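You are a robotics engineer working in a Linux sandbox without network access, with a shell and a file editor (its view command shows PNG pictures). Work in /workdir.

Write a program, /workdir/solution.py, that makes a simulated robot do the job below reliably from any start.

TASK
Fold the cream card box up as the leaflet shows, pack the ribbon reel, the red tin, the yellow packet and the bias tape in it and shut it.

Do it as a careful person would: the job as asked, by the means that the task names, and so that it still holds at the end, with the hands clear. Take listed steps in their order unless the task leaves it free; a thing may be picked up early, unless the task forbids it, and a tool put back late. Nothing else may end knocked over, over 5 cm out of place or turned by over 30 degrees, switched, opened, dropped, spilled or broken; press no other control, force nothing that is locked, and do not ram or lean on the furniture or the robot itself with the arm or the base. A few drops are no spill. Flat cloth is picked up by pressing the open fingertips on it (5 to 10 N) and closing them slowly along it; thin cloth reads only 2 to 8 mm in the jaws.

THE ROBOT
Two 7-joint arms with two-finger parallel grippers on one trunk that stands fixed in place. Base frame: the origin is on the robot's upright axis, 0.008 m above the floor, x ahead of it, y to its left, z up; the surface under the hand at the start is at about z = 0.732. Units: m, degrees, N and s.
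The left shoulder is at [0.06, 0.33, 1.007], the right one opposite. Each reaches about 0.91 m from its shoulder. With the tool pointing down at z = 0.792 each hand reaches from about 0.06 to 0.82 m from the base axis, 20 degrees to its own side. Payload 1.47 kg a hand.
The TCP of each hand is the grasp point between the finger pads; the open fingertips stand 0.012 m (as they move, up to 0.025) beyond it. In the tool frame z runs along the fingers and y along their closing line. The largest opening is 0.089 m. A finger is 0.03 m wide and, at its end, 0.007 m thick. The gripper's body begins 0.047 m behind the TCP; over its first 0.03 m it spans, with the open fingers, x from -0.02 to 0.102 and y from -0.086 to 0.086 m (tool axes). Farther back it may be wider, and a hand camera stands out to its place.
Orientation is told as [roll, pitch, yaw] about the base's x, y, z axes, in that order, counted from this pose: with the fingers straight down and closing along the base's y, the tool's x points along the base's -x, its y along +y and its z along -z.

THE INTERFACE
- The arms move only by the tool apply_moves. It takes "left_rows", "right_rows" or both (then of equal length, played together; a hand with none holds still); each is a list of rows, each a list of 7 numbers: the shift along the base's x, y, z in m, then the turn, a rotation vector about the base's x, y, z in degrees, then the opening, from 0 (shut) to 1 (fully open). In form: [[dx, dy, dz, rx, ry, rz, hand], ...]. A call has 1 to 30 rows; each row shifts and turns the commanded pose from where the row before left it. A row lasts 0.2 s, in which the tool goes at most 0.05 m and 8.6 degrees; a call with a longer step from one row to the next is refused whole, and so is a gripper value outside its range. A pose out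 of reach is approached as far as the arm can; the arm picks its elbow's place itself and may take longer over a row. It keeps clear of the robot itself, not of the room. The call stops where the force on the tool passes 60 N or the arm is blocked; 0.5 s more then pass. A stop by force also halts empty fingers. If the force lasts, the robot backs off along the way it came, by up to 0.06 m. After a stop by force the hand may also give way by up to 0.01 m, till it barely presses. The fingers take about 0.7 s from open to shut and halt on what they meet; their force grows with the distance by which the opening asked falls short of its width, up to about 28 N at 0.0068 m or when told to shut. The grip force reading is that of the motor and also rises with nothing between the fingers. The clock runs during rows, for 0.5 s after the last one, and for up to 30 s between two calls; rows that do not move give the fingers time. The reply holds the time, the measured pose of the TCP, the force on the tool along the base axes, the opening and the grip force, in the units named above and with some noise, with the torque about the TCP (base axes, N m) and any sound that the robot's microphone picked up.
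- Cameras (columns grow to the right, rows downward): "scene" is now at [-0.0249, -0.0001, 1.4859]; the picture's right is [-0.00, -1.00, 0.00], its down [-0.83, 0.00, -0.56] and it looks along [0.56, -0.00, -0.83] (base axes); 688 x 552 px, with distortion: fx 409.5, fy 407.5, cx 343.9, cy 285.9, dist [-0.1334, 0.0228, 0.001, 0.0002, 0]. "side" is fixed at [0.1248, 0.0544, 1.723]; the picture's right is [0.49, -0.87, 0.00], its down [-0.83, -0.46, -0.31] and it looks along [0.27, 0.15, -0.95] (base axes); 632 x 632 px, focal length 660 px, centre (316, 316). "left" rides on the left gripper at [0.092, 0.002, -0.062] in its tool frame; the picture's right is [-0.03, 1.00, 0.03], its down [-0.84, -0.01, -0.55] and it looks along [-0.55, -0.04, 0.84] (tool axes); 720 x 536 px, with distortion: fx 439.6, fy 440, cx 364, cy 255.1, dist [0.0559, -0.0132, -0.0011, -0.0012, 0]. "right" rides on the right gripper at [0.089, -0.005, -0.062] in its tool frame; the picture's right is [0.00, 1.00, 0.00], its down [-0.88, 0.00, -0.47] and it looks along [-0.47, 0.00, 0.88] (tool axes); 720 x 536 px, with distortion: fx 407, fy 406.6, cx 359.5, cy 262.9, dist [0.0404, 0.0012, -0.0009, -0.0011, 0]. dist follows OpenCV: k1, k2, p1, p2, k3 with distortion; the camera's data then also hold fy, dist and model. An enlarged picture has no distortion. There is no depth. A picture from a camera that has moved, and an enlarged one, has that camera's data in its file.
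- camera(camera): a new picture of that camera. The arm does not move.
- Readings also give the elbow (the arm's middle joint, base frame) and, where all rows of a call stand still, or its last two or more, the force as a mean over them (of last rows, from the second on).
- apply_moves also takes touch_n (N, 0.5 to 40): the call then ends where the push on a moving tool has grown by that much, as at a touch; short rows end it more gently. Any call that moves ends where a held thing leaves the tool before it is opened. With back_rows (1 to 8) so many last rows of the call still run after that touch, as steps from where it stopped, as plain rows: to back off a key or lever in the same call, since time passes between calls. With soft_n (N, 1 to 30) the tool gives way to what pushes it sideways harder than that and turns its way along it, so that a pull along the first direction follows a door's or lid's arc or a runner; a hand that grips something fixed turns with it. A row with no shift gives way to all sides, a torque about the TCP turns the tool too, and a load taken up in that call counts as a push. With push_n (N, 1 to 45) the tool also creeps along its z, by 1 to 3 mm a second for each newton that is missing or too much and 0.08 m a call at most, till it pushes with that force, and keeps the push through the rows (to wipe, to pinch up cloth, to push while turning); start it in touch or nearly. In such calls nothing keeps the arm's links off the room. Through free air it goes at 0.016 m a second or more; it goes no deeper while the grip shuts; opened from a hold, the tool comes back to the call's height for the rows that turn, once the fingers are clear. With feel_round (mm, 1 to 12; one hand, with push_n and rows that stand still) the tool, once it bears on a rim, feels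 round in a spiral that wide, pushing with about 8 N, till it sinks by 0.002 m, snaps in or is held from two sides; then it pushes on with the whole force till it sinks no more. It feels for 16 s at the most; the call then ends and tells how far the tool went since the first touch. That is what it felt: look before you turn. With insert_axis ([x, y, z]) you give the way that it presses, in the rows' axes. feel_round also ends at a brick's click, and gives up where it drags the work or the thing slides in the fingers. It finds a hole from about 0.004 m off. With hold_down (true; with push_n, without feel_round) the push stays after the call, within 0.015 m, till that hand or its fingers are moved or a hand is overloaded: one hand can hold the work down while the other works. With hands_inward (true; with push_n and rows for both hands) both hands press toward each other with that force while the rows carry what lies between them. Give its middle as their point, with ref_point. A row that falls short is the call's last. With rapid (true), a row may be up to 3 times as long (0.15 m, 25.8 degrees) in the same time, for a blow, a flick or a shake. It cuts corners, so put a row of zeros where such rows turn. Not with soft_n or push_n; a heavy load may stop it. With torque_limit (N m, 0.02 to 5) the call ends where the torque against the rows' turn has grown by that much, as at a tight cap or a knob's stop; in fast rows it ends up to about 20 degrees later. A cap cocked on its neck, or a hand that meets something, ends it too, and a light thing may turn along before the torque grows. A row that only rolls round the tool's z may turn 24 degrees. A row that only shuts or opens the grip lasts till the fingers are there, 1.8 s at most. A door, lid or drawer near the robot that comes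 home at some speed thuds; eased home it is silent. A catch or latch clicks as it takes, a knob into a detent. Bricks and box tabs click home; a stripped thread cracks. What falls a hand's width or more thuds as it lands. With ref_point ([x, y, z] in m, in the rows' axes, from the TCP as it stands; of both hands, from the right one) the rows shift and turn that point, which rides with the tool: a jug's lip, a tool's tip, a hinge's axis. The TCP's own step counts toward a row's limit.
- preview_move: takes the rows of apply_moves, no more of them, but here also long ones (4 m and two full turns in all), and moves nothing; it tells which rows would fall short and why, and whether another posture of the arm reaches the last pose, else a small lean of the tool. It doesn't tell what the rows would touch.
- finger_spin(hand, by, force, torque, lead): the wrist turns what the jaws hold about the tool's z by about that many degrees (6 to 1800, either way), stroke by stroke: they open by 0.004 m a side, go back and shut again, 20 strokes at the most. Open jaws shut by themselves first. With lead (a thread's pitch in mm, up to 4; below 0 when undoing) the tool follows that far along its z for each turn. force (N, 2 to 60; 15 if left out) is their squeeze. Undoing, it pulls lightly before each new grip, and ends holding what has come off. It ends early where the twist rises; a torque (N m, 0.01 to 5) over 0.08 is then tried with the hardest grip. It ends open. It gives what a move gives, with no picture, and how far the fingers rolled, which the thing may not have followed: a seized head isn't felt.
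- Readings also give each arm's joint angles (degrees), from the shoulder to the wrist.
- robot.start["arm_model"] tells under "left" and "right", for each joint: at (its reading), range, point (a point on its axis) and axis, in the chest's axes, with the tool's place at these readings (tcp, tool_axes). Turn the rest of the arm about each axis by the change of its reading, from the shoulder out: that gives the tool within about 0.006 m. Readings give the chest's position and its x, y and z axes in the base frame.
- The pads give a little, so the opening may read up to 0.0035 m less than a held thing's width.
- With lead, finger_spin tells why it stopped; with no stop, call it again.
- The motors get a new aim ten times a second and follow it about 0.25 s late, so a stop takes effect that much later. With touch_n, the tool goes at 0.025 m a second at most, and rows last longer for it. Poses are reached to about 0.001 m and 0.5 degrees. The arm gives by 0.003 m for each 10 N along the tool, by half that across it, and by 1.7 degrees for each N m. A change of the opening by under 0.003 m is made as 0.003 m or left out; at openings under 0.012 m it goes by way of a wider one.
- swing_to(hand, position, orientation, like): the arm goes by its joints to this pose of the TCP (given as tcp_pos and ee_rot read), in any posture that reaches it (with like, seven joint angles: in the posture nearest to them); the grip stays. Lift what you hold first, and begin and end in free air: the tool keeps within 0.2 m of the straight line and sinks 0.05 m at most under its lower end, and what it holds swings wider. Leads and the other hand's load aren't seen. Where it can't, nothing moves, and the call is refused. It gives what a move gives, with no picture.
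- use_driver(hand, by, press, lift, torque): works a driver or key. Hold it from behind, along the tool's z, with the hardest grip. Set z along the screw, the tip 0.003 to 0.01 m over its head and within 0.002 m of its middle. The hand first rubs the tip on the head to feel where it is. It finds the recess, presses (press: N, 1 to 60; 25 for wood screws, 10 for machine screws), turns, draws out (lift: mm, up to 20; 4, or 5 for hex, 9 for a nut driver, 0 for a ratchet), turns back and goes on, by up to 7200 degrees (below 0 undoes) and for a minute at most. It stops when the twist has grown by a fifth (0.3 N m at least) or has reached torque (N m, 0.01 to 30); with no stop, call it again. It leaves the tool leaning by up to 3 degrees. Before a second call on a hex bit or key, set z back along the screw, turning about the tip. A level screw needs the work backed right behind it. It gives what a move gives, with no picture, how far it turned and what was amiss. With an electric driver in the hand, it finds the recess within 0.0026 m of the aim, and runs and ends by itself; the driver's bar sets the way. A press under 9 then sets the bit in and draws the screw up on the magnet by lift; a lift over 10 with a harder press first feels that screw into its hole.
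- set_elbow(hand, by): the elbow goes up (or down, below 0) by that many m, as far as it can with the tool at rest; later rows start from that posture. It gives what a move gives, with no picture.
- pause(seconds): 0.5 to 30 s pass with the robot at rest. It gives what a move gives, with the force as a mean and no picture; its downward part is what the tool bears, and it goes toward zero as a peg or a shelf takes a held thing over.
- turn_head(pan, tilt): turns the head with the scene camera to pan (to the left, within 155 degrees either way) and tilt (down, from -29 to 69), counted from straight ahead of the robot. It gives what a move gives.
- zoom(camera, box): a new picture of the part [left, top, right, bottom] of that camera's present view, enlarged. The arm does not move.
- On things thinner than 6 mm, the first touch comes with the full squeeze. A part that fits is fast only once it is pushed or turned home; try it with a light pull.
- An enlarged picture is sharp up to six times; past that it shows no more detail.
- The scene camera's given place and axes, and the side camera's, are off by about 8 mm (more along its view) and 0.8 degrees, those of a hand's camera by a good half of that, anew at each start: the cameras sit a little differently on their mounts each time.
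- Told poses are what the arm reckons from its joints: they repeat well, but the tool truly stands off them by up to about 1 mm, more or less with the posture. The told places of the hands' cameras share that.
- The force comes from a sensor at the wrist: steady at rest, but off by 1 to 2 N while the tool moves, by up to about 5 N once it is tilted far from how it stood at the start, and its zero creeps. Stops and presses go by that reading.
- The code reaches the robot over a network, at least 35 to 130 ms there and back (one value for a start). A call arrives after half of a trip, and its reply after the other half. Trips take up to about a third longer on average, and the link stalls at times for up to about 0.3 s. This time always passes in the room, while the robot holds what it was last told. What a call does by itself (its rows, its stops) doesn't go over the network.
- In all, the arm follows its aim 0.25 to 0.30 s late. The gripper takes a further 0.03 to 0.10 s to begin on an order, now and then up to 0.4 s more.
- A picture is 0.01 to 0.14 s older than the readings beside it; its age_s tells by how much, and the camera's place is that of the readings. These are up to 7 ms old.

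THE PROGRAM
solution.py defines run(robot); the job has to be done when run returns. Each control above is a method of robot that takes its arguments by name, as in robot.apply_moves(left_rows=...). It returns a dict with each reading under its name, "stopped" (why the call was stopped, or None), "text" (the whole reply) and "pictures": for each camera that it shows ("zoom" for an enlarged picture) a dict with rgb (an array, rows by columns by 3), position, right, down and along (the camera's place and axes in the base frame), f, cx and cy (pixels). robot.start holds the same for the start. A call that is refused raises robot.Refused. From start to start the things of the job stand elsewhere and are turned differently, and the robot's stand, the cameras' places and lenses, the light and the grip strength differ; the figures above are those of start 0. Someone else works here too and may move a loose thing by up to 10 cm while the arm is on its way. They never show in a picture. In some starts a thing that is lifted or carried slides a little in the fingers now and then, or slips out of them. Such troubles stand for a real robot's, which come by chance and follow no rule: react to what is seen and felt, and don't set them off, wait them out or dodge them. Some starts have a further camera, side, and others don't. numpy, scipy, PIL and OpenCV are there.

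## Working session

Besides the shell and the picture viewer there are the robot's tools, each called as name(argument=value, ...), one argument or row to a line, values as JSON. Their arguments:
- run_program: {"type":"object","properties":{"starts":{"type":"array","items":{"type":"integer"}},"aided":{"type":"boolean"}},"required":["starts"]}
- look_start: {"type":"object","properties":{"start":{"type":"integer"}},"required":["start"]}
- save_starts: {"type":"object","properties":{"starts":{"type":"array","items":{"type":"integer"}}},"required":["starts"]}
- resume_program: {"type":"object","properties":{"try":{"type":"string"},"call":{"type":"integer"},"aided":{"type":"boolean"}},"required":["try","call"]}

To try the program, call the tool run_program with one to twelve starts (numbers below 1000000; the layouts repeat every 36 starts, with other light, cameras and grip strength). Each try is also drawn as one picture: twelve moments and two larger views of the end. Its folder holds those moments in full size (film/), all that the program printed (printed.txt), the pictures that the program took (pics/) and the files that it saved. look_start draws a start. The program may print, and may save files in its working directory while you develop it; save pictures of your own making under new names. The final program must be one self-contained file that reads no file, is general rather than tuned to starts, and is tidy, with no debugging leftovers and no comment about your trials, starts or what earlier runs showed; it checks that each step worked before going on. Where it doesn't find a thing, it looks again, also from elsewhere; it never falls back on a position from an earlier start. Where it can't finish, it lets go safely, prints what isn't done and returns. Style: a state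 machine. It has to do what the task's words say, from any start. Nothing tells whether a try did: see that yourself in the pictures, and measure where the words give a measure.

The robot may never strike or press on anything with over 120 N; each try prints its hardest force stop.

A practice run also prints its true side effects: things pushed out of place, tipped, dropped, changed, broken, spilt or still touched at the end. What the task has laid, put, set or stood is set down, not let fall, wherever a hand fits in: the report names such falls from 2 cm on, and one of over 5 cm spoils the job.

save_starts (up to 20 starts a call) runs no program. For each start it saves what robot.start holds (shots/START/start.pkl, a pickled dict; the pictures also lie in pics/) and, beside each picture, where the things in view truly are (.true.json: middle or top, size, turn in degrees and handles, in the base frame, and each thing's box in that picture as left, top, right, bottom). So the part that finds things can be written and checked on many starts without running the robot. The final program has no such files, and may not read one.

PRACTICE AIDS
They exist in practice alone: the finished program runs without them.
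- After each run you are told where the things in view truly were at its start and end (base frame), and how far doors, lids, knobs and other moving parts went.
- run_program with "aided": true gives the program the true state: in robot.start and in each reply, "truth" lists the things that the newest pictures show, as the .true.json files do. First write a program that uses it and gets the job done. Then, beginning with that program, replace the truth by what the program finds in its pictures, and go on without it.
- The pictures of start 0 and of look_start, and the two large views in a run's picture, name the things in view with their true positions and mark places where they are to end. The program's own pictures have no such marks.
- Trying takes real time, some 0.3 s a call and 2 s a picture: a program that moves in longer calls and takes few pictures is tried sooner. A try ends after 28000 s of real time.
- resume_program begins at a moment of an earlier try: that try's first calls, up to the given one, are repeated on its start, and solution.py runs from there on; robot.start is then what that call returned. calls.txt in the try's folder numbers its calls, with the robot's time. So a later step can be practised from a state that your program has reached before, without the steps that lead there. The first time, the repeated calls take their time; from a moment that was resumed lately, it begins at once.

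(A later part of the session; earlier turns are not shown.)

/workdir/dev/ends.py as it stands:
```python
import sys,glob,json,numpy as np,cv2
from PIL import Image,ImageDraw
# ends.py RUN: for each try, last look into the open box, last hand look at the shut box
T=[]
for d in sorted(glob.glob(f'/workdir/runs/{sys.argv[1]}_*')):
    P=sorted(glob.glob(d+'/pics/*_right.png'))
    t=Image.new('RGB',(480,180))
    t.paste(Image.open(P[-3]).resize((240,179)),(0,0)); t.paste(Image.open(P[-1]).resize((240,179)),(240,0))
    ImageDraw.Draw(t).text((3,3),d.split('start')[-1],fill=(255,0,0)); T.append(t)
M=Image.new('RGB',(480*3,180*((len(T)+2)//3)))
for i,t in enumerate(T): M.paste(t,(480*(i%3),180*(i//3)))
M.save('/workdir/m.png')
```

run_program(
  starts=[1036,1037,1038,1039,1040,1041,1042,1043,1044,1045,1046,1047],
)

```text
start 1036: the program ran to its end; ended at 790 s after 378 calls; force stops 0; side effects: none; picture: runs/121_start1036/film.png
truly, at the start (base frame, m): cream card box middle [0.602, 0.215, 0.739], turned -11.0 degrees; ribbon reel middle [0.366, -0.017, 0.748], turned -81.0 degrees; cream card box inside top [0.602, 0.216, 0.74], turned -11.0 degrees; red tin middle [0.468, -0.032, 0.746], turned -63.0 degrees; yellow packet middle [0.649, -0.203, 0.746], turned -12.0 degrees; bias tape middle [0.519, -0.153, 0.747], turned -174.0 degrees; cream card box left front ear middle [0.47, 0.131, 0.739], turned to -0.0 degrees (shut 90.0, open 0.0); cream card box left side middle [0.491, 0.236, 0.739], turned to -0.0 degrees (shut 90.0, open 0.0); cream card box front wall middle [0.581, 0.108, 0.739], turned to -0.0 degrees (shut 90.0, open 0.0); cream card box wall top middle [0.575, 0.079, 0.739], turned to -0.0 degrees (shut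 90.0, open 0.0); cream card box inner wall middle [0.57, 0.05, 0.739], turned to -0.0 degrees (shut 90.0, open 0.0); cream card box left back ear middle [0.511, 0.342, 0.739], turned to 0.0 degrees (shut 90.0, open 0.0); cream card box back wall middle [0.622, 0.321, 0.739], turned to -0.0 degrees (shut 90.0, open 0.0); cream card box right front ear middle [0.692, 0.088, 0.739], turned to -0.0 degrees (shut 90.0, open 0.0); cream card box right side middle [0.713, 0.193, 0.739], turned to -0.0 degrees (shut 90.0, open 0.0); cream card box left lid wing middle [0.542, 0.445, 0.739], turned to 0.0 degrees (shut 90.0, open 0.0)
truly, at the end (base frame, m): cream card box middle [0.485, -0.037, 0.739], turned 10.0 degrees; ribbon reel middle [0.507, -0.002, 0.751], turned -161.0 degrees; cream card box inside top [0.484, -0.036, 0.74], turned 10.0 degrees; red tin middle [0.442, -0.006, 0.749], turned -53.0 degrees; yellow packet middle [0.525, -0.063, 0.749], turned -80.0 degrees; bias tape middle [0.448, -0.071, 0.75], turned 100.0 degrees
truly, parts that move: cream card box left front ear turns from 90 (shut) to 0 (open) degrees: -0 at the start, -28.3 to 172 on the way, 89.6 at the end; cream card box left side turns from 90 (shut) to 0 (open) degrees: -0 at the start, -0 to 147 on the way, 89.4 at the end; cream card box front wall turns from 90 (shut) to 0 (open) degrees: -0 at the start, -0 to 90.6 on the way, 89.5 at the end; cream card box wall top turns from 90 (shut) to 0 (open) degrees: -0 at the start, -0 to 87.5 on the way, 84.7 at the end; cream card box inner wall turns from 90 (shut) to 0 (open) degrees: -0 at the start, -0 to 117.4 on the way, 94.5 at the end; cream card box left back ear turns from 90 (shut) to 0 (open) degrees: 0 at the start,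 -28.2 to 172 on the way, 90 at the end; cream card box back wall turns from 90 (shut) to 0 (open) degrees: -0 at the start, -0.1 to 90.6 on the way, 87.2 at the end; cream card box right front ear turns from 90 (shut) to 0 (open) degrees: -0 at the start, -32.5 to 170.2 on the way, 89.6 at the end
Setback in packing the items: the box is not where it was.
The box is folded, packed and shut.

start 1037: the program ran to its end; ended at 757 s after 354 calls; force stops 0; side effects: none; picture: runs/121_start1037/film.png
truly, at the start (base frame, m): cream card box middle [0.409, 0.264, 0.746], turned -11.0 degrees; ribbon reel middle [0.372, -0.101, 0.754], turned -133.0 degrees; cream card box inside top [0.409, 0.266, 0.748], turned -11.0 degrees; red tin middle [0.337, 0.011, 0.753], turned -45.0 degrees; yellow packet middle [0.539, -0.013, 0.753], turned 15.0 degrees; bias tape middle [0.529, -0.127, 0.754], turned -68.0 degrees; cream card box front wall middle [0.389, 0.157, 0.746], turned to -0.0 degrees (shut 90.0, open 0.0); cream card box left side middle [0.298, 0.285, 0.746], turned to -0.0 degrees (shut 90.0, open 0.0); cream card box wall top middle [0.383, 0.128, 0.746], turned to -0.0 degrees (shut 90.0, open 0.0); cream card box right side middle [0.52, 0.243, 0.746], turned to -0.0 degrees (shut 90.0, open 0.0); cream card box back wall middle [0.429, 0.37, 0.746], turned to -0.0 degrees (shut 90.0, open 0.0); cream card box left front ear middle [0.278, 0.179, 0.746], turned to -0.0 degrees (shut 90.0, open 0.0); cream card box inner wall middle [0.378, 0.099, 0.746], turned to -0.0 degrees (shut 90.0, open 0.0); cream card box right front ear middle [0.5, 0.137, 0.746], turned to -0.0 degrees (shut 90.0, open 0.0); cream card box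 left back ear middle [0.318, 0.39, 0.746], turned to 0.0 degrees (shut 90.0, open 0.0); cream card box right back ear middle [0.54, 0.349, 0.746], turned to 0.0 degrees (shut 90.0, open 0.0)
truly, at the end (base frame, m): cream card box middle [0.47, 0.045, 0.746], turned 15.0 degrees; ribbon reel middle [0.493, 0.085, 0.757], turned -133.0 degrees; cream card box inside top [0.47, 0.047, 0.748], turned 15.0 degrees; red tin middle [0.427, 0.074, 0.756], turned -76.0 degrees; yellow packet middle [0.514, 0.022, 0.756], turned -75.0 degrees; bias tape middle [0.439, 0.01, 0.757], turned -75.0 degrees
truly, parts that move: cream card box front wall turns from 90 (shut) to 0 (open) degrees: -0 at the start, -0 to 90.6 on the way, 89.5 at the end; cream card box left side turns from 90 (shut) to 0 (open) degrees: -0 at the start, -0 to 147.2 on the way, 89.3 at the end; cream card box wall top turns from 90 (shut) to 0 (open) degrees: -0 at the start, -0 to 85 on the way, 82.3 at the end; cream card box right side turns from 90 (shut) to 0 (open) degrees: -0 at the start, -0 to 152.7 on the way, 90.2 at the end; cream card box back wall turns from 90 (shut) to 0 (open) degrees: -0 at the start, -0.1 to 90.6 on the way, 87.2 at the end; cream card box left front ear turns from 90 (shut) to 0 (open) degrees: -0 at the start, -29.5 to 172 on the way, 89.6 at the end; cream card box inner wall turns from 90 (shut) to 0 (open) degrees: -0 at the start, -0 to 114.3 on the way, 96.9 at the end; cream card box right front ear turns from 90 (shut) to 0 (open) degrees: -0 at the start, -51 to 172 on the way, 89.6 at the end
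The box is folded, packed and shut.

start 1038: the program ran to its end; ended at 762 s after 366 calls; force stops 0; side effects: none; picture: runs/121_start1038/film.png
truly, at the start (base frame, m): cream card box middle [0.515, 0.163, 0.738], turned 31.0 degrees; ribbon reel middle [0.65, -0.173, 0.746], turned 179.0 degrees; cream card box inside top [0.514, 0.164, 0.739], turned 31.0 degrees; red tin middle [0.511, -0.152, 0.745], turned 54.0 degrees; yellow packet middle [0.583, -0.066, 0.745], turned -35.0 degrees; bias tape middle [0.725, -0.116, 0.745], turned -21.0 degrees; cream card box left side middle [0.419, 0.103, 0.738], turned to -0.0 degrees (shut 90.0, open 0.0); cream card box left back ear middle [0.363, 0.195, 0.738], turned to 0.0 degrees (shut 90.0, open 0.0); cream card box back wall middle [0.459, 0.255, 0.738], turned to -0.0 degrees (shut 90.0, open 0.0); cream card box left front ear middle [0.475, 0.012, 0.738], turned to -0.0 degrees (shut 90.0, open 0.0); cream card box front wall middle [0.572, 0.07, 0.738], turned to -0.0 degrees (shut 90.0, open 0.0); cream card box left lid wing middle [0.316, 0.292, 0.738], turned to 0.0 degrees (shut 90.0, open 0.0); cream card box lid middle [0.405, 0.343, 0.738], turned to 0.0 degrees (shut 90.0, open 0.0); cream card box right side middle [0.612, 0.222, 0.738], turned to -0.0 degrees (shut 90.0, open 0.0); cream card box wall top middle [0.587, 0.045, 0.738], turned to -0.0 degrees (shut 90.0, open 0.0); cream card box right back ear middle [0.555, 0.313, 0.738], turned to 0.0 degrees (shut 90.0, open 0.0)
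truly, at the end (base frame, m): cream card box middle [0.456, 0.038, 0.738], turned 10.0 degrees; ribbon reel middle [0.482, 0.075, 0.749], turned 174.0 degrees; cream card box inside top [0.455, 0.039, 0.739], turned 10.0 degrees; red tin middle [0.416, 0.068, 0.748], turned 50.0 degrees; yellow packet middle [0.499, 0.013, 0.748], turned -80.0 degrees; bias tape middle [0.422, 0.007, 0.748], turned -80.0 degrees
truly, parts that move: cream card box left side turns from 90 (shut) to 0 (open) degrees: -0 at the start, -0 to 146.8 on the way, 89.1 at the end; cream card box left back ear turns from 90 (shut) to 0 (open) degrees: 0 at the start, -27.9 to 171.3 on the way, 89.4 at the end; cream card box back wall turns from 90 (shut) to 0 (open) degrees: -0 at the start, -0.1 to 90.5 on the way, 87.2 at the end; cream card box left front ear turns from 90 (shut) to 0 (open) degrees: -0 at the start, -27.9 to 170.8 on the way, 89.6 at the end; cream card box front wall turns from 90 (shut) to 0 (open) degrees: -0 at the start, -0 to 90.5 on the way, 89.5 at the end; cream card box left lid wing turns from 90 (shut) to 0 (open) degrees: 0 at the start, 0 to 154.6 on the way, 91.5 at the end; cream card box lid turns from 90 (shut) to 0 (open) degrees: 0 at the start, -0.2 to 93.3 on the way, 93.3 at the end; cream card box right side turns from 90 (shut) to 0 (open) degrees: -0 at the start, -0 to 148.9 on the way, 89.4 at the end
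The box is folded, packed and shut.

start 1039: the program ran to its end; ended at 670 s after 325 calls; force stops 0; side effects: none; picture: runs/121_start1039/film.png
truly, at the start (base frame, m): cream card box middle [0.474, 0.109, 0.739], turned 11.0 degrees; ribbon reel middle [0.457, -0.121, 0.748], turned 83.0 degrees; cream card box inside top [0.474, 0.111, 0.741], turned 11.0 degrees; red tin middle [0.577, -0.229, 0.747], turned -110.0 degrees; yellow packet middle [0.48, -0.236, 0.747], turned -163.0 degrees; bias tape middle [0.345, -0.244, 0.747], turned -7.0 degrees; cream card box left side middle [0.363, 0.087, 0.739], turned to -0.0 degrees (shut 90.0, open 0.0); cream card box front wall middle [0.496, 0.003, 0.739], turned to -0.0 degrees (shut 90.0, open 0.0); cream card box back wall middle [0.453, 0.215, 0.739], turned to -0.0 degrees (shut 90.0, open 0.0); cream card box right side middle [0.585, 0.132, 0.739], turned to -0.0 degrees (shut 90.0, open 0.0); cream card box wall top middle [0.501, -0.026, 0.739], turned to -0.0 degrees (shut 90.0, open 0.0); cream card box left front ear middle [0.385, -0.018, 0.739], turned to -0.0 degrees (shut 90.0, open 0.0); cream card box left back ear middle [0.342, 0.192, 0.739], turned to 0.0 degrees (shut 90.0, open 0.0); cream card box inner wall middle [0.507, -0.055, 0.739], turned to -0.0 degrees (shut 90.0, open 0.0); cream card box right front ear middle [0.606, 0.026, 0.739], turned to -0.0 degrees (shut 90.0, open 0.0); cream card box right back ear middle [0.564, 0.237, 0.739], turned to 0.0 degrees (shut 90.0, open 0.0)
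truly, at the end (base frame, m): cream card box middle [0.443, 0.041, 0.739], turned 5.0 degrees; ribbon reel middle [0.471, 0.073, 0.751], turned 58.0 degrees; cream card box inside top [0.442, 0.043, 0.741], turned 5.0 degrees; red tin middle [0.404, 0.076, 0.75], turned -119.0 degrees; yellow packet middle [0.482, 0.01, 0.75], turned 95.0 degrees; bias tape middle [0.405, 0.011, 0.75], turned -85.0 degrees; cream card box left back ear middle [0.378, 0.114, 0.766], turned to 89.5 degrees (shut 90.0, open 0.0)
truly, parts that move: cream card box left side turns from 90 (shut) to 0 (open) degrees: -0 at the start, -0 to 147.6 on the way, 89.4 at the end; cream card box front wall turns from 90 (shut) to 0 (open) degrees: -0 at the start, -0 to 90.6 on the way, 89.5 at the end; cream card box back wall turns from 90 (shut) to 0 (open) degrees: -0 at the start, -0.1 to 90.5 on the way, 87.1 at the end; cream card box right side turns from 90 (shut) to 0 (open) degrees: -0 at the start, -0 to 150.9 on the way, 90 at the end; cream card box wall top turns from 90 (shut) to 0 (open) degrees: -0 at the start, -0 to 86.9 on the way, 83.8 at the end; cream card box left front ear turns from 90 (shut) to 0 (open) degrees: -0 at the start, -31.2 to 172 on the way, 89.6 at the end; cream card box left back ear turns from 90 (shut) to 0 (open) degrees: 0 at the start, -31.2 to 171.9 on the way, 89.5 at the end; cream card box inner wall turns from 90 (shut) to 0 (open) degrees: -0 at the start, -0 to 131.3 on the way, 95.4 at the end
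The box is folded, packed and shut.

start 1040: the program ran to its end; ended at 764 s after 361 calls; force stops 0; side effects: none; picture: runs/121_start1040/film.png
truly, at the start (base frame, m): cream card box middle [0.481, 0.097, 0.741], turned 9.0 degrees; ribbon reel middle [0.625, -0.047, 0.749], turned -126.0 degrees; cream card box inside top [0.48, 0.099, 0.742], turned 9.0 degrees; red tin middle [0.541, -0.151, 0.748], turned 27.0 degrees; yellow packet middle [0.776, -0.068, 0.748], turned 22.0 degrees; bias tape middle [0.633, -0.142, 0.749], turned -101.0 degrees; cream card box back wall middle [0.464, 0.204, 0.741], turned to -0.0 degrees (shut 90.0, open 0.0); cream card box left side middle [0.369, 0.08, 0.741], turned to -0.0 degrees (shut 90.0, open 0.0); cream card box left back ear middle [0.353, 0.187, 0.741], turned to 0.0 degrees (shut 90.0, open 0.0); cream card box right side middle [0.593, 0.114, 0.741], turned to -0.0 degrees (shut 90.0, open 0.0); cream card box front wall middle [0.497, -0.01, 0.741], turned to -0.0 degrees (shut 90.0, open 0.0); cream card box right back ear middle [0.576, 0.221, 0.741], turned to 0.0 degrees (shut 90.0, open 0.0); cream card box lid middle [0.449, 0.306, 0.741], turned to 0.0 degrees (shut 90.0, open 0.0); cream card box left front ear middle [0.385, -0.026, 0.741], turned to -0.0 degrees (shut 90.0, open 0.0); cream card box left lid wing middle [0.347, 0.294, 0.741], turned to 0.0 degrees (shut 90.0, open 0.0); cream card box wall top middle [0.502, -0.039, 0.741], turned to -0.0 degrees (shut 90.0, open 0.0)
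truly, at the end (base frame, m): cream card box middle [0.475, 0.031, 0.741], turned 9.0 degrees; ribbon reel middle [0.501, 0.066, 0.752], turned -131.0 degrees; cream card box inside top [0.475, 0.032, 0.742], turned 9.0 degrees; red tin middle [0.434, 0.063, 0.751], turned 21.0 degrees; yellow packet middle [0.516, 0.004, 0.751], turned -81.0 degrees; bias tape middle [0.441, -0.003, 0.752], turned -81.0 degrees
truly, parts that move: cream card box back wall turns from 90 (shut) to 0 (open) degrees: -0 at the start, -0.1 to 90.5 on the way, 87.1 at the end; cream card box left side turns from 90 (shut) to 0 (open) degrees: -0 at the start, -0 to 150.1 on the way, 89.7 at the end; cream card box left back ear turns from 90 (shut) to 0 (open) degrees: 0 at the start, -41.7 to 172 on the way, 89.4 at the end; cream card box right side turns from 90 (shut) to 0 (open) degrees: -0 at the start, -0 to 147.3 on the way, 89.7 at the end; cream card box front wall turns from 90 (shut) to 0 (open) degrees: -0 at the start, -0 to 90.7 on the way, 89.5 at the end; cream card box right back ear turns from 90 (shut) to 0 (open) degrees: 0 at the start, -29.6 to 172 on the way, 89.5 at the end; cream card box lid turns from 90 (shut) to 0 (open) degrees: 0 at the start, 0 to 93.4 on the way, 93.4 at the end; cream card box left front ear turns from 90 (shut) to 0 (open) degrees: -0 at the start, -41.8 to 171.9 on the way, 89.6 at the end
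The box is folded, packed and shut.

start 1041: the program ran to its end; ended at 785 s after 378 calls; force stops 0; side effects: none; picture: runs/121_start1041/film.png
truly, at the start (base frame, m): cream card box middle [0.653, 0.178, 0.734], turned -24.0 degrees; ribbon reel middle [0.5, 0.004, 0.742], turned 54.0 degrees; cream card box inside top [0.654, 0.18, 0.735], turned -24.0 degrees; red tin middle [0.431, 0.065, 0.741], turned 66.0 degrees; yellow packet middle [0.413, -0.068, 0.74], turned -68.0 degrees; bias tape middle [0.624, -0.162, 0.741], turned 37.0 degrees; cream card box left side middle [0.55, 0.224, 0.734], turned to -0.0 degrees (shut 90.0, open 0.0); cream card box left back ear middle [0.593, 0.322, 0.734], turned to 0.0 degrees (shut 90.0, open 0.0); cream card box left front ear middle [0.506, 0.125, 0.734], turned to -0.0 degrees (shut 90.0, open 0.0); cream card box left lid wing middle [0.646, 0.416, 0.734], turned to 0.0 degrees (shut 90.0, open 0.0); cream card box back wall middle [0.697, 0.277, 0.734], turned to -0.0 degrees (shut 90.0, open 0.0); cream card box front wall middle [0.61, 0.079, 0.734], turned to -0.0 degrees (shut 90.0, open 0.0); cream card box wall top middle [0.598, 0.052, 0.734], turned to -0.0 degrees (shut 90.0, open 0.0); cream card box inner wall middle [0.586, 0.025, 0.734], turned to -0.0 degrees (shut 90.0, open 0.0); cream card box lid middle [0.738, 0.372, 0.734], turned to 0.0 degrees (shut 90.0, open 0.0); cream card box right side middle [0.757, 0.133, 0.734], turned to -0.0 degrees (shut 90.0, open 0.0)
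truly, at the end (base frame, m): cream card box middle [0.495, -0.041, 0.734], turned -5.0 degrees; ribbon reel middle [0.529, -0.012, 0.745], turned 34.0 degrees; cream card box inside top [0.495, -0.039, 0.735], turned -5.0 degrees; red tin middle [0.464, 0.001, 0.744], turned 31.0 degrees; yellow packet middle [0.529, -0.075, 0.743], turned -95.0 degrees; bias tape middle [0.454, -0.063, 0.744], turned -95.0 degrees
truly, parts that move: cream card box left side turns from 90 (shut) to 0 (open) degrees: -0 at the start, -0 to 146.8 on the way, 89.5 at the end; cream card box left back ear turns from 90 (shut) to 0 (open) degrees: 0 at the start, -27.9 to 172 on the way, 89.4 at the end; cream card box left front ear turns from 90 (shut) to 0 (open) degrees: -0 at the start, -27.9 to 172 on the way, 89.6 at the end; cream card box left lid wing turns from 90 (shut) to 0 (open) degrees: 0 at the start, 0 to 155.1 on the way, 91.8 at the end; cream card box back wall turns from 90 (shut) to 0 (open) degrees: -0 at the start, -0.1 to 90.5 on the way, 87.2 at the end; cream card box front wall turns from 90 (shut) to 0 (open) degrees: -0 at the start, -0 to 90.8 on the way, 89.5 at the end; cream card box wall top turns from 90 (shut) to 0 (open) degrees: -0 at the start, -0.1 to 86.3 on the way, 83.2 at the end; cream card box inner wall turns from 90 (shut) to 0 (open) degrees: -0 at the start, -0.1 to 120.6 on the way, 96 at the end
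The box is folded, packed and shut.

start 1042: the program ran to its end; ended at 717 s after 345 calls; force stops 0; side effects: none; picture: runs/121_start1042/film.png
truly, at the start (base frame, m): cream card box middle [0.413, 0.151, 0.733], turned 13.0 degrees; ribbon reel middle [0.53, -0.082, 0.742], turned -133.0 degrees; cream card box inside top [0.413, 0.153, 0.734], turned 13.0 degrees; red tin middle [0.357, -0.206, 0.74], turned -50.0 degrees; yellow packet middle [0.478, -0.18, 0.74], turned -26.0 degrees; bias tape middle [0.282, -0.149, 0.741], turned 116.0 degrees; cream card box back wall middle [0.389, 0.257, 0.733], turned to -0.0 degrees (shut 90.0, open 0.0); cream card box right side middle [0.523, 0.176, 0.733], turned to -0.0 degrees (shut 90.0, open 0.0); cream card box right back ear middle [0.5, 0.281, 0.733], turned to 0.0 degrees (shut 90.0, open 0.0); cream card box left side middle [0.303, 0.126, 0.733], turned to -0.0 degrees (shut 90.0, open 0.0); cream card box front wall middle [0.437, 0.046, 0.733], turned to -0.0 degrees (shut 90.0, open 0.0); cream card box left back ear middle [0.279, 0.231, 0.733], turned to 0.0 degrees (shut 90.0, open 0.0); cream card box right front ear middle [0.547, 0.071, 0.733], turned to -0.0 degrees (shut 90.0, open 0.0); cream card box wall top middle [0.443, 0.016, 0.733], turned to -0.0 degrees (shut 90.0, open 0.0); cream card box lid middle [0.367, 0.357, 0.733], turned to 0.0 degrees (shut 90.0, open 0.0); cream card box left front ear middle [0.326, 0.021, 0.733], turned to -0.0 degrees (shut 90.0, open 0.0)
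truly, at the end (base frame, m): cream card box middle [0.464, 0.05, 0.733], turned 15.0 degrees; ribbon reel middle [0.486, 0.089, 0.745], turned -147.0 degrees; cream card box inside top [0.464, 0.052, 0.734], turned 15.0 degrees; red tin middle [0.42, 0.08, 0.743], turned -57.0 degrees; yellow packet middle [0.508, 0.029, 0.743], turned -75.0 degrees; bias tape middle [0.431, 0.014, 0.744], turned 105.0 degrees
truly, parts that move: cream card box back wall turns from 90 (shut) to 0 (open) degrees: -0 at the start, -0.1 to 90.5 on the way, 87.1 at the end; cream card box right side turns from 90 (shut) to 0 (open) degrees: -0 at the start, -0 to 147.9 on the way, 89.7 at the end; cream card box right back ear turns from 90 (shut) to 0 (open) degrees: 0 at the start, -32.1 to 172 on the way, 89.4 at the end; cream card box left side turns from 90 (shut) to 0 (open) degrees: -0 at the start, -0 to 150.6 on the way, 90.1 at the end; cream card box front wall turns from 90 (shut) to 0 (open) degrees: -0 at the start, -0 to 90.6 on the way, 89.5 at the end; cream card box left back ear turns from 90 (shut) to 0 (open) degrees: 0 at the start, -43.8 to 172 on the way, 89.6 at the end; cream card box right front ear turns from 90 (shut) to 0 (open) degrees: -0 at the start, -32.2 to 171.3 on the way, 89.6 at the end; cream card box wall top turns from 90 (shut) to 0 (open) degrees: -0 at the start, -0 to 86.7 on the way, 83.9 at the end
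Setback in packing the items: the red tin is not in the fingers.
The box is folded, packed and shut.

start 1043: the program ran to its end; ended at 766 s after 361 calls; force stops 0; side effects: none; picture: runs/121_start1043/film.png
truly, at the start (base frame, m): cream card box middle [0.605, 0.188, 0.75], turned -12.0 degrees; ribbon reel middle [0.367, -0.092, 0.758], turned -85.0 degrees; cream card box inside top [0.605, 0.19, 0.751], turned -12.0 degrees; red tin middle [0.554, -0.087, 0.757], turned 169.0 degrees; yellow packet middle [0.549, -0.228, 0.757], turned 15.0 degrees; bias tape middle [0.388, 0.013, 0.757], turned -119.0 degrees; cream card box left side middle [0.494, 0.211, 0.75], turned to -0.0 degrees (shut 90.0, open 0.0); cream card box left back ear middle [0.515, 0.316, 0.75], turned to 0.0 degrees (shut 90.0, open 0.0); cream card box left front ear middle [0.473, 0.106, 0.75], turned to -0.0 degrees (shut 90.0, open 0.0); cream card box inner wall middle [0.571, 0.024, 0.75], turned to -0.0 degrees (shut 90.0, open 0.0); cream card box back wall middle [0.626, 0.294, 0.75], turned to -0.0 degrees (shut 90.0, open 0.0); cream card box front wall middle [0.583, 0.082, 0.75], turned to -0.0 degrees (shut 90.0, open 0.0); cream card box left lid wing middle [0.547, 0.419, 0.75], turned to 0.0 degrees (shut 90.0, open 0.0); cream card box wall top middle [0.577, 0.053, 0.75], turned to -0.0 degrees (shut 90.0, open 0.0); cream card box lid middle [0.647, 0.395, 0.75], turned to -0.0 degrees (shut 90.0, open 0.0); cream card box right side middle [0.716, 0.166, 0.75], turned to -0.0 degrees (shut 90.0, open 0.0)
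truly, at the end (base frame, m): cream card box middle [0.504, -0.015, 0.75], turned 5.0 degrees; ribbon reel middle [0.535, 0.018, 0.761], turned -155.0 degrees; cream card box inside top [0.504, -0.014, 0.751], turned 5.0 degrees; red tin middle [0.466, 0.02, 0.76], turned 159.0 degrees; yellow packet middle [0.543, -0.044, 0.76], turned -85.0 degrees; bias tape middle [0.467, -0.045, 0.76], turned -85.0 degrees
truly, parts that move: cream card box left side turns from 90 (shut) to 0 (open) degrees: -0 at the start, -0 to 147.6 on the way, 89.8 at the end; cream card box left back ear turns from 90 (shut) to 0 (open) degrees: 0 at the start, -31.2 to 172 on the way, 89.4 at the end; cream card box left front ear turns from 90 (shut) to 0 (open) degrees: -0 at the start, -31.2 to 172 on the way, 89.6 at the end; cream card box inner wall turns from 90 (shut) to 0 (open) degrees: -0 at the start, -0 to 128.5 on the way, 96.2 at the end; cream card box back wall turns from 90 (shut) to 0 (open) degrees: -0 at the start, -0.1 to 90.5 on the way, 87 at the end; cream card box front wall turns from 90 (shut) to 0 (open) degrees: -0 at the start, -0 to 90.6 on the way, 89.5 at the end; cream card box left lid wing turns from 90 (shut) to 0 (open) degrees: 0 at the start, 0 to 155.3 on the way, 91.7 at the end; cream card box wall top turns from 90 (shut) to 0 (open) degrees: -0 at the start, -0 to 86 on the way, 82.9 at the end
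The box is folded, packed and shut.

start 1044: the program ran to its end; ended at 743 s after 357 calls; force stops 0; side effects: none; picture: runs/121_start1044/film.png
truly, at the start (base frame, m): cream card box middle [0.425, 0.212, 0.734], turned 13.0 degrees; ribbon reel middle [0.315, 0.028, 0.741], turned 18.0 degrees; cream card box inside top [0.425, 0.214, 0.735], turned 13.0 degrees; red tin middle [0.535, -0.102, 0.741], turned 76.0 degrees; yellow packet middle [0.322, -0.1, 0.741], turned 95.0 degrees; bias tape middle [0.414, -0.05, 0.741], turned 48.0 degrees; cream card box front wall middle [0.449, 0.107, 0.734], turned to -0.0 degrees (shut 90.0, open 0.0); cream card box left side middle [0.315, 0.187, 0.734], turned to -0.0 degrees (shut 90.0, open 0.0); cream card box back wall middle [0.401, 0.318, 0.734], turned to -0.0 degrees (shut 90.0, open 0.0); cream card box right side middle [0.536, 0.237, 0.734], turned to -0.0 degrees (shut 90.0, open 0.0); cream card box wall top middle [0.456, 0.077, 0.734], turned to -0.0 degrees (shut 90.0, open 0.0); cream card box left front ear middle [0.339, 0.082, 0.734], turned to -0.0 degrees (shut 90.0, open 0.0); cream card box inner wall middle [0.462, 0.049, 0.734], turned to -0.0 degrees (shut 90.0, open 0.0); cream card box right front ear middle [0.559, 0.132, 0.734], turned to -0.0 degrees (shut 90.0, open 0.0); cream card box left back ear middle [0.291, 0.292, 0.734], turned to 0.0 degrees (shut 90.0, open 0.0); cream card box right back ear middle [0.512, 0.342, 0.734], turned to 0.0 degrees (shut 90.0, open 0.0)
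truly, at the end (base frame, m): cream card box middle [0.466, 0.026, 0.734], turned 10.0 degrees; ribbon reel middle [0.491, 0.065, 0.744], turned -32.0 degrees; cream card box inside top [0.466, 0.028, 0.735], turned 10.0 degrees; red tin middle [0.426, 0.06, 0.744], turned 56.0 degrees; yellow packet middle [0.508, 0.003, 0.744], turned 100.0 degrees; bias tape middle [0.432, -0.006, 0.744], turned 100.0 degrees
truly, parts that move: cream card box front wall turns from 90 (shut) to 0 (open) degrees: -0 at the start, -0 to 90.8 on the way, 89.5 at the end; cream card box left side turns from 90 (shut) to 0 (open) degrees: -0 at the start, -0 to 146.8 on the way, 89 at the end; cream card box back wall turns from 90 (shut) to 0 (open) degrees: -0 at the start, -0.1 to 90.5 on the way, 87.1 at the end; cream card box right side turns from 90 (shut) to 0 (open) degrees: -0 at the start, -0 to 147.3 on the way, 89.3 at the end; cream card box wall top turns from 90 (shut) to 0 (open) degrees: -0 at the start, -0 to 86.5 on the way, 84 at the end; cream card box left front ear turns from 90 (shut) to 0 (open) degrees: -0 at the start, -27.9 to 172 on the way, 89.6 at the end; cream card box inner wall turns from 90 (shut) to 0 (open) degrees: -0 at the start, -0 to 124.8 on the way, 95.2 at the end; cream card box right front ear turns from 90 (shut) to 0 (open) degrees: -0 at the start, -29.6 to 172 on the way, 89.6 at the end
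The box is folded, packed and shut.

start 1045: the program ran to its end; ended at 782 s after 386 calls; force stops 0; side effects: none; picture: runs/121_start1045/film.png
truly, at the start (base frame, m): cream card box middle [0.367, 0.105, 0.736], turned -10.0 degrees; ribbon reel middle [0.571, 0.061, 0.744], turned 15.0 degrees; cream card box inside top [0.367, 0.107, 0.737], turned -10.0 degrees; red tin middle [0.493, -0.163, 0.743], turned 102.0 degrees; yellow packet middle [0.285, -0.112, 0.742], turned -165.0 degrees; bias tape middle [0.363, -0.152, 0.743], turned -47.0 degrees; cream card box right back ear middle [0.497, 0.192, 0.736], turned to 0.0 degrees (shut 90.0, open 0.0); cream card box right lid wing middle [0.504, 0.299, 0.736], turned to 0.0 degrees (shut 90.0, open 0.0); cream card box back wall middle [0.385, 0.212, 0.736], turned to -0.0 degrees (shut 90.0, open 0.0); cream card box lid middle [0.403, 0.313, 0.736], turned to 0.0 degrees (shut 90.0, open 0.0); cream card box right side middle [0.479, 0.086, 0.736], turned to -0.0 degrees (shut 90.0, open 0.0); cream card box right front ear middle [0.46, -0.02, 0.736], turned to -0.0 degrees (shut 90.0, open 0.0); cream card box lid flap middle [0.419, 0.41, 0.736], turned to 0.0 degrees (shut 90.0, open 0.0); cream card box inner wall middle [0.339, -0.06, 0.736], turned to -0.0 degrees (shut 90.0, open 0.0); leaflet middle [0.788, 0.12, 0.867], turned -108.0 degrees; cream card box wall top middle [0.344, -0.031, 0.736], turned to -0.0 degrees (shut 90.0, open 0.0)
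truly, at the end (base frame, m): cream card box middle [0.441, 0.018, 0.736], turned 5.0 degrees; ribbon reel middle [0.468, 0.054, 0.747], turned -56.0 degrees; cream card box inside top [0.44, 0.02, 0.737], turned 5.0 degrees; red tin middle [0.401, 0.055, 0.746], turned 92.0 degrees; yellow packet middle [0.48, -0.01, 0.745], turned 95.0 degrees; bias tape middle [0.403, -0.011, 0.746], turned -86.0 degrees
truly, parts that move: cream card box right back ear turns from 90 (shut) to 0 (open) degrees: 0 at the start, -49.4 to 172 on the way, 89.5 at the end; cream card box right lid wing turns from 90 (shut) to 0 (open) degrees: 0 at the start, 0 to 154.3 on the way, 90.5 at the end; cream card box back wall turns from 90 (shut) to 0 (open) degrees: -0 at the start, -0.1 to 90.8 on the way, 87.1 at the end; cream card box lid turns from 90 (shut) to 0 (open) degrees: 0 at the start, -0.1 to 93.6 on the way, 93.6 at the end; cream card box right side turns from 90 (shut) to 0 (open) degrees: -0 at the start, -0 to 152.2 on the way, 91 at the end; cream card box right front ear turns from 90 (shut) to 0 (open) degrees: -0 at the start, -49.5 to 172 on the way, 89.6 at the end; cream card box lid flap turns from 90 (shut) to 0 (open) degrees: 0 at the start, 0 to 110 on the way, 86.2 at the end; cream card box inner wall turns from 90 (shut) to 0 (open) degrees: -0 at the start, -0 to 131.3 on the way, 97.3 at the end
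Setback in folding in the back ears: the left hand could not get there.
The box is folded, packed and shut.

start 1046: the program ran to its end; ended at 709 s after 345 calls; force stops 0; side effects: none; picture: runs/121_start1046/film.png
truly, at the start (base frame, m): cream card box middle [0.477, 0.15, 0.741], turned -21.0 degrees; ribbon reel middle [0.411, -0.101, 0.75], turned -56.0 degrees; cream card box inside top [0.478, 0.152, 0.743], turned -21.0 degrees; red tin middle [0.637, -0.136, 0.749], turned -115.0 degrees; yellow packet middle [0.664, -0.063, 0.748], turned -173.0 degrees; bias tape middle [0.553, -0.077, 0.749], turned -84.0 degrees; cream card box left side middle [0.371, 0.19, 0.741], turned to -0.0 degrees (shut 90.0, open 0.0); cream card box front wall middle [0.439, 0.049, 0.741], turned to -0.0 degrees (shut 90.0, open 0.0); cream card box wall top middle [0.428, 0.021, 0.741], turned to -0.0 degrees (shut 90.0, open 0.0); cream card box left front ear middle [0.333, 0.09, 0.741], turned to -0.0 degrees (shut 90.0, open 0.0); cream card box back wall middle [0.515, 0.251, 0.741], turned to -0.0 degrees (shut 90.0, open 0.0); cream card box right side middle [0.583, 0.11, 0.741], turned to -0.0 degrees (shut 90.0, open 0.0); cream card box inner wall middle [0.418, -0.007, 0.741], turned to -0.0 degrees (shut 90.0, open 0.0); cream card box left back ear middle [0.409, 0.291, 0.741], turned to 0.0 degrees (shut 90.0, open 0.0); cream card box right front ear middle [0.545, 0.009, 0.741], turned to -0.0 degrees (shut 90.0, open 0.0); cream card box right back ear middle [0.621, 0.211, 0.741], turned to 0.0 degrees (shut 90.0, open 0.0)
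truly, at the end (base frame, m): cream card box middle [0.411, 0.05, 0.741], turned 0.0 degrees; ribbon reel middle [0.443, 0.081, 0.753], turned -86.0 degrees; cream card box inside top [0.411, 0.052, 0.743], turned 0.0 degrees; red tin middle [0.377, 0.089, 0.752], turned -130.0 degrees; yellow packet middle [0.448, 0.02, 0.751], turned 90.0 degrees; bias tape middle [0.372, 0.024, 0.752], turned -90.0 degrees; cream card box left back ear middle [0.354, 0.129, 0.767], turned to 89.5 degrees (shut 90.0, open 0.0); cream card box back wall middle [0.411, 0.133, 0.768], turned to 87.6 degrees (shut 90.0, open 0.0)
truly, parts that move: cream card box left side turns from 90 (shut) to 0 (open) degrees: -0 at the start, -0 to 146.9 on the way, 90.4 at the end; cream card box front wall turns from 90 (shut) to 0 (open) degrees: -0 at the start, -0 to 90.7 on the way, 89.6 at the end; cream card box wall top turns from 90 (shut) to 0 (open) degrees: -0 at the start, -0 to 81.1 on the way, 78.6 at the end; cream card box left front ear turns from 90 (shut) to 0 (open) degrees: -0 at the start, -28.2 to 171.9 on the way, 89.6 at the end; cream card box back wall turns from 90 (shut) to 0 (open) degrees: -0 at the start, -0.1 to 90.5 on the way, 87.6 at the end; cream card box right side turns from 90 (shut) to 0 (open) degrees: -0 at the start, -0 to 149 on the way, 90.5 at the end; cream card box inner wall turns from 90 (shut) to 0 (open) degrees: -0 at the start, -0 to 136 on the way, 100.5 at the end; cream card box left back ear turns from 90 (shut) to 0 (open) degrees: 0 at the start, -28.1 to 172 on the way, 89.5 at the end
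The box is folded, packed and shut.

start 1047: the program ran to its end; ended at 735 s after 343 calls; force stops 0; side effects: none; picture: runs/121_start1047/film.png
truly, at the start (base frame, m): cream card box middle [0.369, 0.229, 0.733], turned -16.0 degrees; ribbon reel middle [0.29, -0.122, 0.741], turned 103.0 degrees; cream card box inside top [0.37, 0.23, 0.734], turned -16.0 degrees; red tin middle [0.473, -0.182, 0.74], turned -79.0 degrees; yellow packet middle [0.356, -0.061, 0.74], turned 173.0 degrees; bias tape middle [0.263, -0.006, 0.74], turned 80.0 degrees; cream card box right back ear middle [0.508, 0.3, 0.733], turned to 0.0 degrees (shut 90.0, open 0.0); cream card box back wall middle [0.4, 0.332, 0.733], turned to -0.0 degrees (shut 90.0, open 0.0); cream card box right side middle [0.478, 0.196, 0.733], turned to -0.0 degrees (shut 90.0, open 0.0); cream card box right lid wing middle [0.528, 0.405, 0.733], turned to 0.0 degrees (shut 90.0, open 0.0); cream card box lid middle [0.429, 0.431, 0.733], turned to 0.0 degrees (shut 90.0, open 0.0); cream card box right front ear middle [0.447, 0.093, 0.733], turned to -0.0 degrees (shut 90.0, open 0.0); cream card box left back ear middle [0.291, 0.364, 0.733], turned to 0.0 degrees (shut 90.0, open 0.0); leaflet middle [0.724, 0.185, 0.864], turned -89.0 degrees; cream card box front wall middle [0.338, 0.125, 0.733], turned to -0.0 degrees (shut 90.0, open 0.0); cream card box left side middle [0.261, 0.261, 0.733], turned to -0.0 degrees (shut 90.0, open 0.0)
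truly, at the end (base frame, m): cream card box middle [0.482, 0.034, 0.733], turned 15.0 degrees; ribbon reel middle [0.505, 0.075, 0.744], turned 73.0 degrees; cream card box inside top [0.482, 0.036, 0.734], turned 15.0 degrees; red tin middle [0.438, 0.064, 0.743], turned -79.0 degrees; yellow packet middle [0.526, 0.012, 0.743], turned 105.0 degrees; bias tape middle [0.451, 0.0, 0.743], turned 105.0 degrees
truly, parts that move: cream card box right back ear turns from 90 (shut) to 0 (open) degrees: 0 at the start, -46.4 to 171.3 on the way, 89.5 at the end; cream card box back wall turns from 90 (shut) to 0 (open) degrees: -0 at the start, -0.1 to 90.5 on the way, 87.1 at the end; cream card box right side turns from 90 (shut) to 0 (open) degrees: -0 at the start, -0 to 151.4 on the way, 90.8 at the end; cream card box right lid wing turns from 90 (shut) to 0 (open) degrees: 0 at the start, 0 to 156.4 on the way, 92.4 at the end; cream card box lid turns from 90 (shut) to 0 (open) degrees: 0 at the start, 0 to 93.2 on the way, 93.2 at the end; cream card box right front ear turns from 90 (shut) to 0 (open) degrees: -0 at the start, -46.5 to 170.6 on the way, 89.6 at the end; cream card box left back ear turns from 90 (shut) to 0 (open) degrees: 0 at the start, -41.4 to 172 on the way, 89.5 at the end; cream card box front wall turns from 90 (shut) to 0 (open) degrees: -0 at the start, -0 to 90.7 on the way, 89.5 at the end
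The box is folded, packed and shut.
```

```bash
cd /workdir && python3 dev/ends.py 121; cat dev/setb.py; cat src/e_eyes.py
```

```text
import sys,glob
from PIL import Image,ImageDraw
# setb.py run...: pictures round the last recovery overview
T=[]
for r in sys.argv[1:]:
    P=sorted(glob.glob(f'/workdir/runs/{r}/pics/*.png')); S=[i for i,p in enumerate(P) if 'scene' in p]; i=S[-1]
    t=Image.new('RGB',(1200,224))
    for k,j in enumerate((S[-2],i-1,i,i+2)):
        im=Image.open(P[j]); im=im.crop((200,150,560,419)) if 'scene' in P[j] else im
        im=im.resize((300,224)); ImageDraw.Draw(im).text((3,3),r[-4:]+' '+P[j][-13:],fill=(255,0,0)); t.paste(im,(300*k,0))
    T.append(t)
M=Image.new('RGB',(1200,224*len(T)))
for i,t in enumerate(T): M.paste(t,(0,224*i))
M.save('/workdir/m.png')


# ---------------------------------------------------------------- keeping track of things

CLEAR_HEIGHT = 130
FACING = {LEFT: 90, RIGHT: -90}
HEAD_POSES = ((0, 56), (20, 52), (-20, 52), (0, 42))


class Bench:
    """What is known of the table, the box and the items, and the looks that keep it true."""

    def __init__(self, arms):
        self.arms = arms
        self.cameras, self.folds, self.items = {}, {}, {}
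        self.box = Frame(520, 100, TABLE_Z, 0)
        self.room = None
        self.head_poses = itertools.cycle(HEAD_POSES)

    def view(self, camera):
        return View(self.cameras[camera], self.arms.call("camera", camera=camera)["pictures"][camera])

    def close_up(self, scene, v, radius):
        """An enlarged picture of the box from the head."""
        pixels = scene.project(self.box.point([(0, v, 0) + radius * heading(a) for a in range(0, 360, 30)]))
        corners = np.clip([pixels.min(0), pixels.max(0)], 0, scene.rgb.shape[1::-1])
        reply = self.arms.call("zoom", camera=SCENE, box=corners.astype(int).ravel().tolist())
        return View(scene.camera, reply["pictures"]["zoom"])

    def turn_head(self):
        pan, tilt = next(self.head_poses)
        self.arms.call("turn_head", pan=pan, tilt=tilt)

    def view_from(self, hand, position, facing):
        position = within_reach(hand, position, UPRIGHT_REACH)
        pose = Pose(position, allowed_facing(hand, position, facing), UPRIGHT, OPEN)
        self.arms.travel(hand, pose, self.box.z + CLEAR_HEIGHT)
        return self.view(hand)

    def view_over(self, hand, v):
        return self.view_from(hand, self.box.point((0, v, 190)), self.box.yaw + FACING[hand])

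    def overview(self):
        for hand in HANDS:
            self.arms.stand_aside(hand)
        return self.view(SCENE)

    def survey(self):
        """Find the flat blank, feel its height, calibrate the cameras on it and map the table."""
        self.cameras = {SCENE: Camera(1), LEFT: Camera(0.6), RIGHT: Camera(0.6)}
        scene = self.overview()
        ahead = abs(WORKSPACE.xy - (560, 120)).max(-1) <= 260
        scene.learn_colours(ahead, ahead)
        self.box = search_box(scene, Frame(520, 100, TABLE_Z, 0), {}, 350, 180)
        if fit_box(scene, self.box, {}).match.share < 0.3:
            raise Setback("the blank is not in view")
        views = [self.close_up(scene, 60, 330)]
        self.box = self.box._replace(z=self.feel_height())
        from_blank = distance_from_blank(self.box)
        for hand, v, facing in ((RIGHT, -150, -90), (LEFT, 150, -70), (LEFT, 130, 90)):
            views.append(self.view_from(hand, self.box.point((-30, v, 210)), self.box.yaw + facing))
            views[-1].learn_colours(from_blank < -25, from_blank < 90)
        matches = [view.match(sight_box(view, self.box, {}, 70, 6).box, {}, 20) for view in views]
        for reach in (16, 8, 4, 3, 3):
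            self.box, misfit = calibrate([match for match in matches if match.share > 0.3], self.box)
            matches = [view.match(self.box, {}, reach) for view in views]
        if misfit > 1.5 or sum(match.share > 0.3 for match in matches) < 3:
            raise Setback("the views of the blank disagree")
        self.room = map_table(scene, self.box)
        self.spot_items(scene, SLOTS)

    def feel_height(self):
        tip = Tip(self.box, FACING[LEFT])
        self.arms.travel(LEFT, tip.at((-30, 50, 35)), self.box.z + CLEAR_HEIGHT)
        if not self.arms.move(LEFT, [tip.at((-30, 50, -25))], pace=3, touch_n=3):
            raise Setback("the finger did not meet the blank")
        height = self.box.z + tip.where(self.arms.pose(LEFT))[2] - CARD
        self.arms.rise(LEFT, height + CLEAR_HEIGHT)
        self.arms.stand_aside(LEFT)
        return height

    def spot_items(self, scene, names):
        """Rough places of items from the head, which is turned if one does not show."""
        grid = Grid((550, 0), 500, 2)
        on_table = WORKSPACE.read(self.room, grid.xy) > -5
        for _ in HEAD_POSES:
            found = {name: find_item(scene, name, self.box.z, grid, on_table) for name in names}
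            for name, item in found.items():
                if item:
                    self.items[name] = item._replace(length=USUAL_SIZE[name][0], width=USUAL_SIZE[name][1])
            names = [name for name, item in found.items() if not item]
            if not names:
                return
            self.turn_head()
            scene = self.view(SCENE)
        raise Setback("cannot see the " + " or the ".join(names))

    def locate(self, hand, v):
        """Find the box exactly, from a hand that stands over its middle line.

        Less of its outline has to show where that only confirms its place.
        """
        for _ in range(3):
            view = self.view_over(hand, v)
            box, match, doubt = sight_box(view, self.box, self.folds, 110, 21)
            shift = span(np.subtract(box, self.box))
            if match.share < (0.2 if shift < 6 else 0.33) or doubt > 3:
                break
            self.box = box
            if shift < 20:
                return view
        raise Setback("the box is not where it was")

    def check_fold(self, name, least, hand, v):
        """See that a panel which was folded square has stayed up."""
        self.folds[name] = 89
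        view = self.locate(hand, v)
        self.folds[name] = measure_fold(view, self.box, self.folds, name)
        if self.folds[name] < least:
            raise Setback(f"the {name[0]} sprang back")

    def check_lid(self):
        """See from the head that the back wall and the lid have stayed up."""
        scene = self.overview()
        self.folds = max(({**self.folds, "back": angle, "lid": angle / 3} for angle in range(0, 71, 3)),
                         key=lambda folds: scene.match(self.box, folds, 3).share)
        if self.folds["back"] < 33:
            raise Setback("the lid fell back")

    def find_again(self):
        """Look for the box from the head, with both hands out of the way."""
        scene = self.overview()
        box, match, _ = sight_box(scene, self.box, self.folds, 200, 60)
        if match.share > 0.2:
            self.box = box

    def in_box(self, item):
        return outside([(85, -80, 80)], self.box, item.centre) == 0

    def measure_items(self, view):
        """Update the items that show whole near where they were; give their names."""
        seen = []
        for name, known in self.items.items():
            grid = Grid(known.centre, 150, 1)
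            item = find_item(view, name, self.box.z + CARD * self.in_box(known), grid,
                             WORKSPACE.read(self.room, grid.xy) > -5)
            if item and item.whole and view.shows(item.centre + UP * ITEM_HEIGHT, item.length / 2 + 4):
                self.items[name] = item
                seen.append(name)
        return seen

    def others(self, name):
        return [item for item in self.items.values() if item.name != name]

    def from_walls(self, points):
        """Level distance of points from the parts of the box that stand up."""
        if "front" not in self.folds:
            return np.full(len(points), 100.0)
        local = self.box.local(points)
        tray = abs(np.maximum(abs(local[:, 0]) - 86, abs(local[:, 1]) - 78)) - 4
        return np.minimum(tray, outside([(88, 100, 320)], self.box, points))
```

View /workdir/m.png

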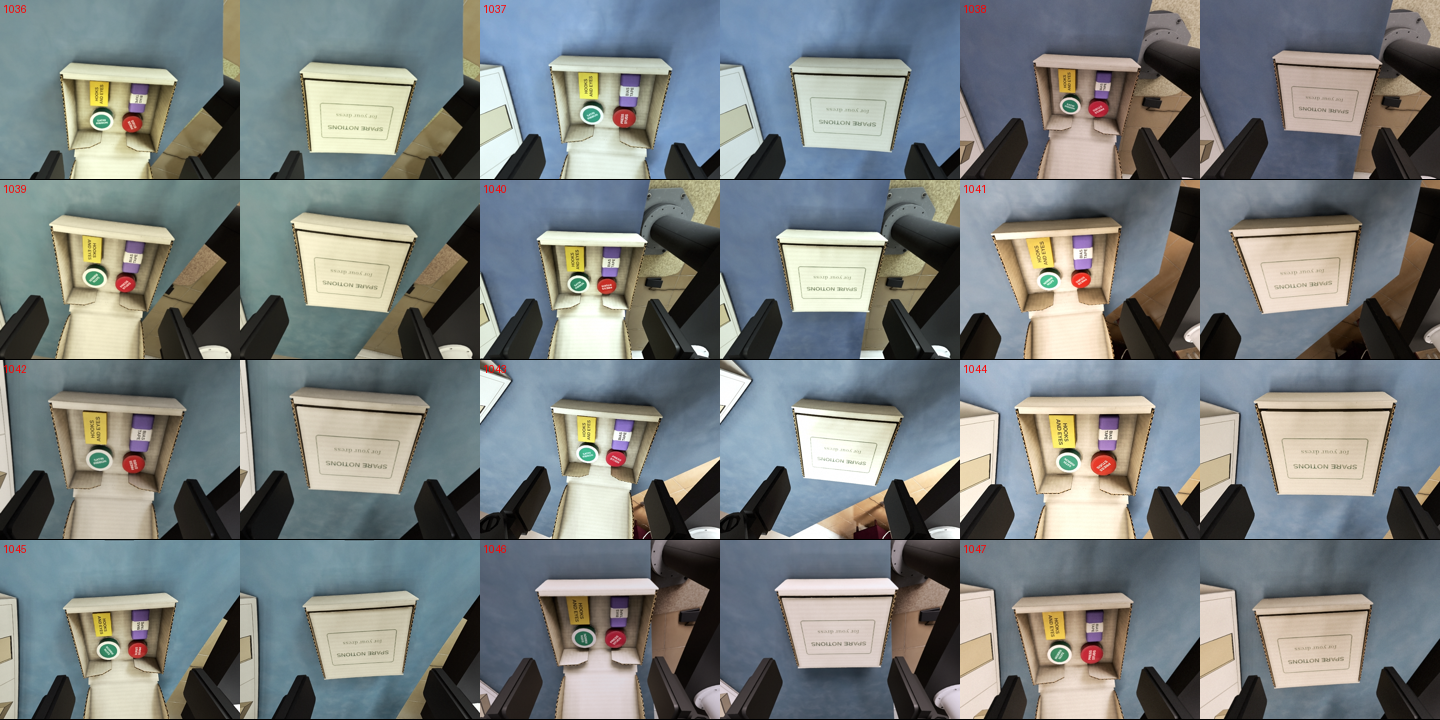

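```bash
cd /workdir && python3 dev/setb.py 121_start1036 121_start1042 121_start1045; grep -n "could not get there" -B28 -A6 src/c_arms.py; for s in 1036 1045; do ls runs/121_start$s/pics/*scene.png; done
```

```text
177-        elif "out of reach" in reply["text"]:
178-            self.take_shortfall(paths)
179-        rest = {hand: track[played:] for hand, track in tracks.items()}
180-        return played < count and self.move_both(rest, pace, swivel, **options)
181-
182-    def move(self, hand, path, **options):
183-        return self.move_both({hand: path}, **options)
184-
185-    def take_stop(self, reply, moving):
186-        """A stop resets the commanded poses, and so also ends the other hand's press."""
187-        slack = {hand: [self.aim[hand]] for hand in HANDS if hand not in moving and self.lag(hand) > 8}
188-        if slack:
189-            self.call("pause", seconds=0.5)
190-            slack = {hand: path for hand, path in slack.items() if self.force(hand)[2] < 12}
191-        for hand in moving + list(slack):
192-            self.resync(hand)
193-        touched = "as much as was asked" in reply["text"]
194-        if not touched and (self.carrying or "held thing left" not in reply["text"]):
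195-            raise Setback(f"the move was stopped: {reply['stopped']}")
196-        if slack:
197-            self.move_both(slack, pace=5)
198-        return touched
199-
200-    def take_shortfall(self, moving):
201-        short = [hand for hand in moving if self.lag(hand) > 15]
202-        for hand in moving:
203-            self.resync(hand)
204-        if short:
205:            raise Setback(f"the {short[0]} hand could not get there")
206-
207-    def lag(self, hand):
208-        return np.linalg.norm(self.pose(hand).position - self.aim[hand].position)
209-
210-    def rise(self, hand, z):
211-        self.move(hand, [self.aim[hand].no_lower_than(z)])
runs/121_start1036/pics/000_scene.png
runs/121_start1036/pics/004_scene.png
runs/121_start1036/pics/313_scene.png
runs/121_start1036/pics/320_scene.png
runs/121_start1045/pics/000_scene.png
runs/121_start1045/pics/004_scene.png
runs/121_start1045/pics/150_scene.png
runs/121_start1045/pics/345_scene.png
```

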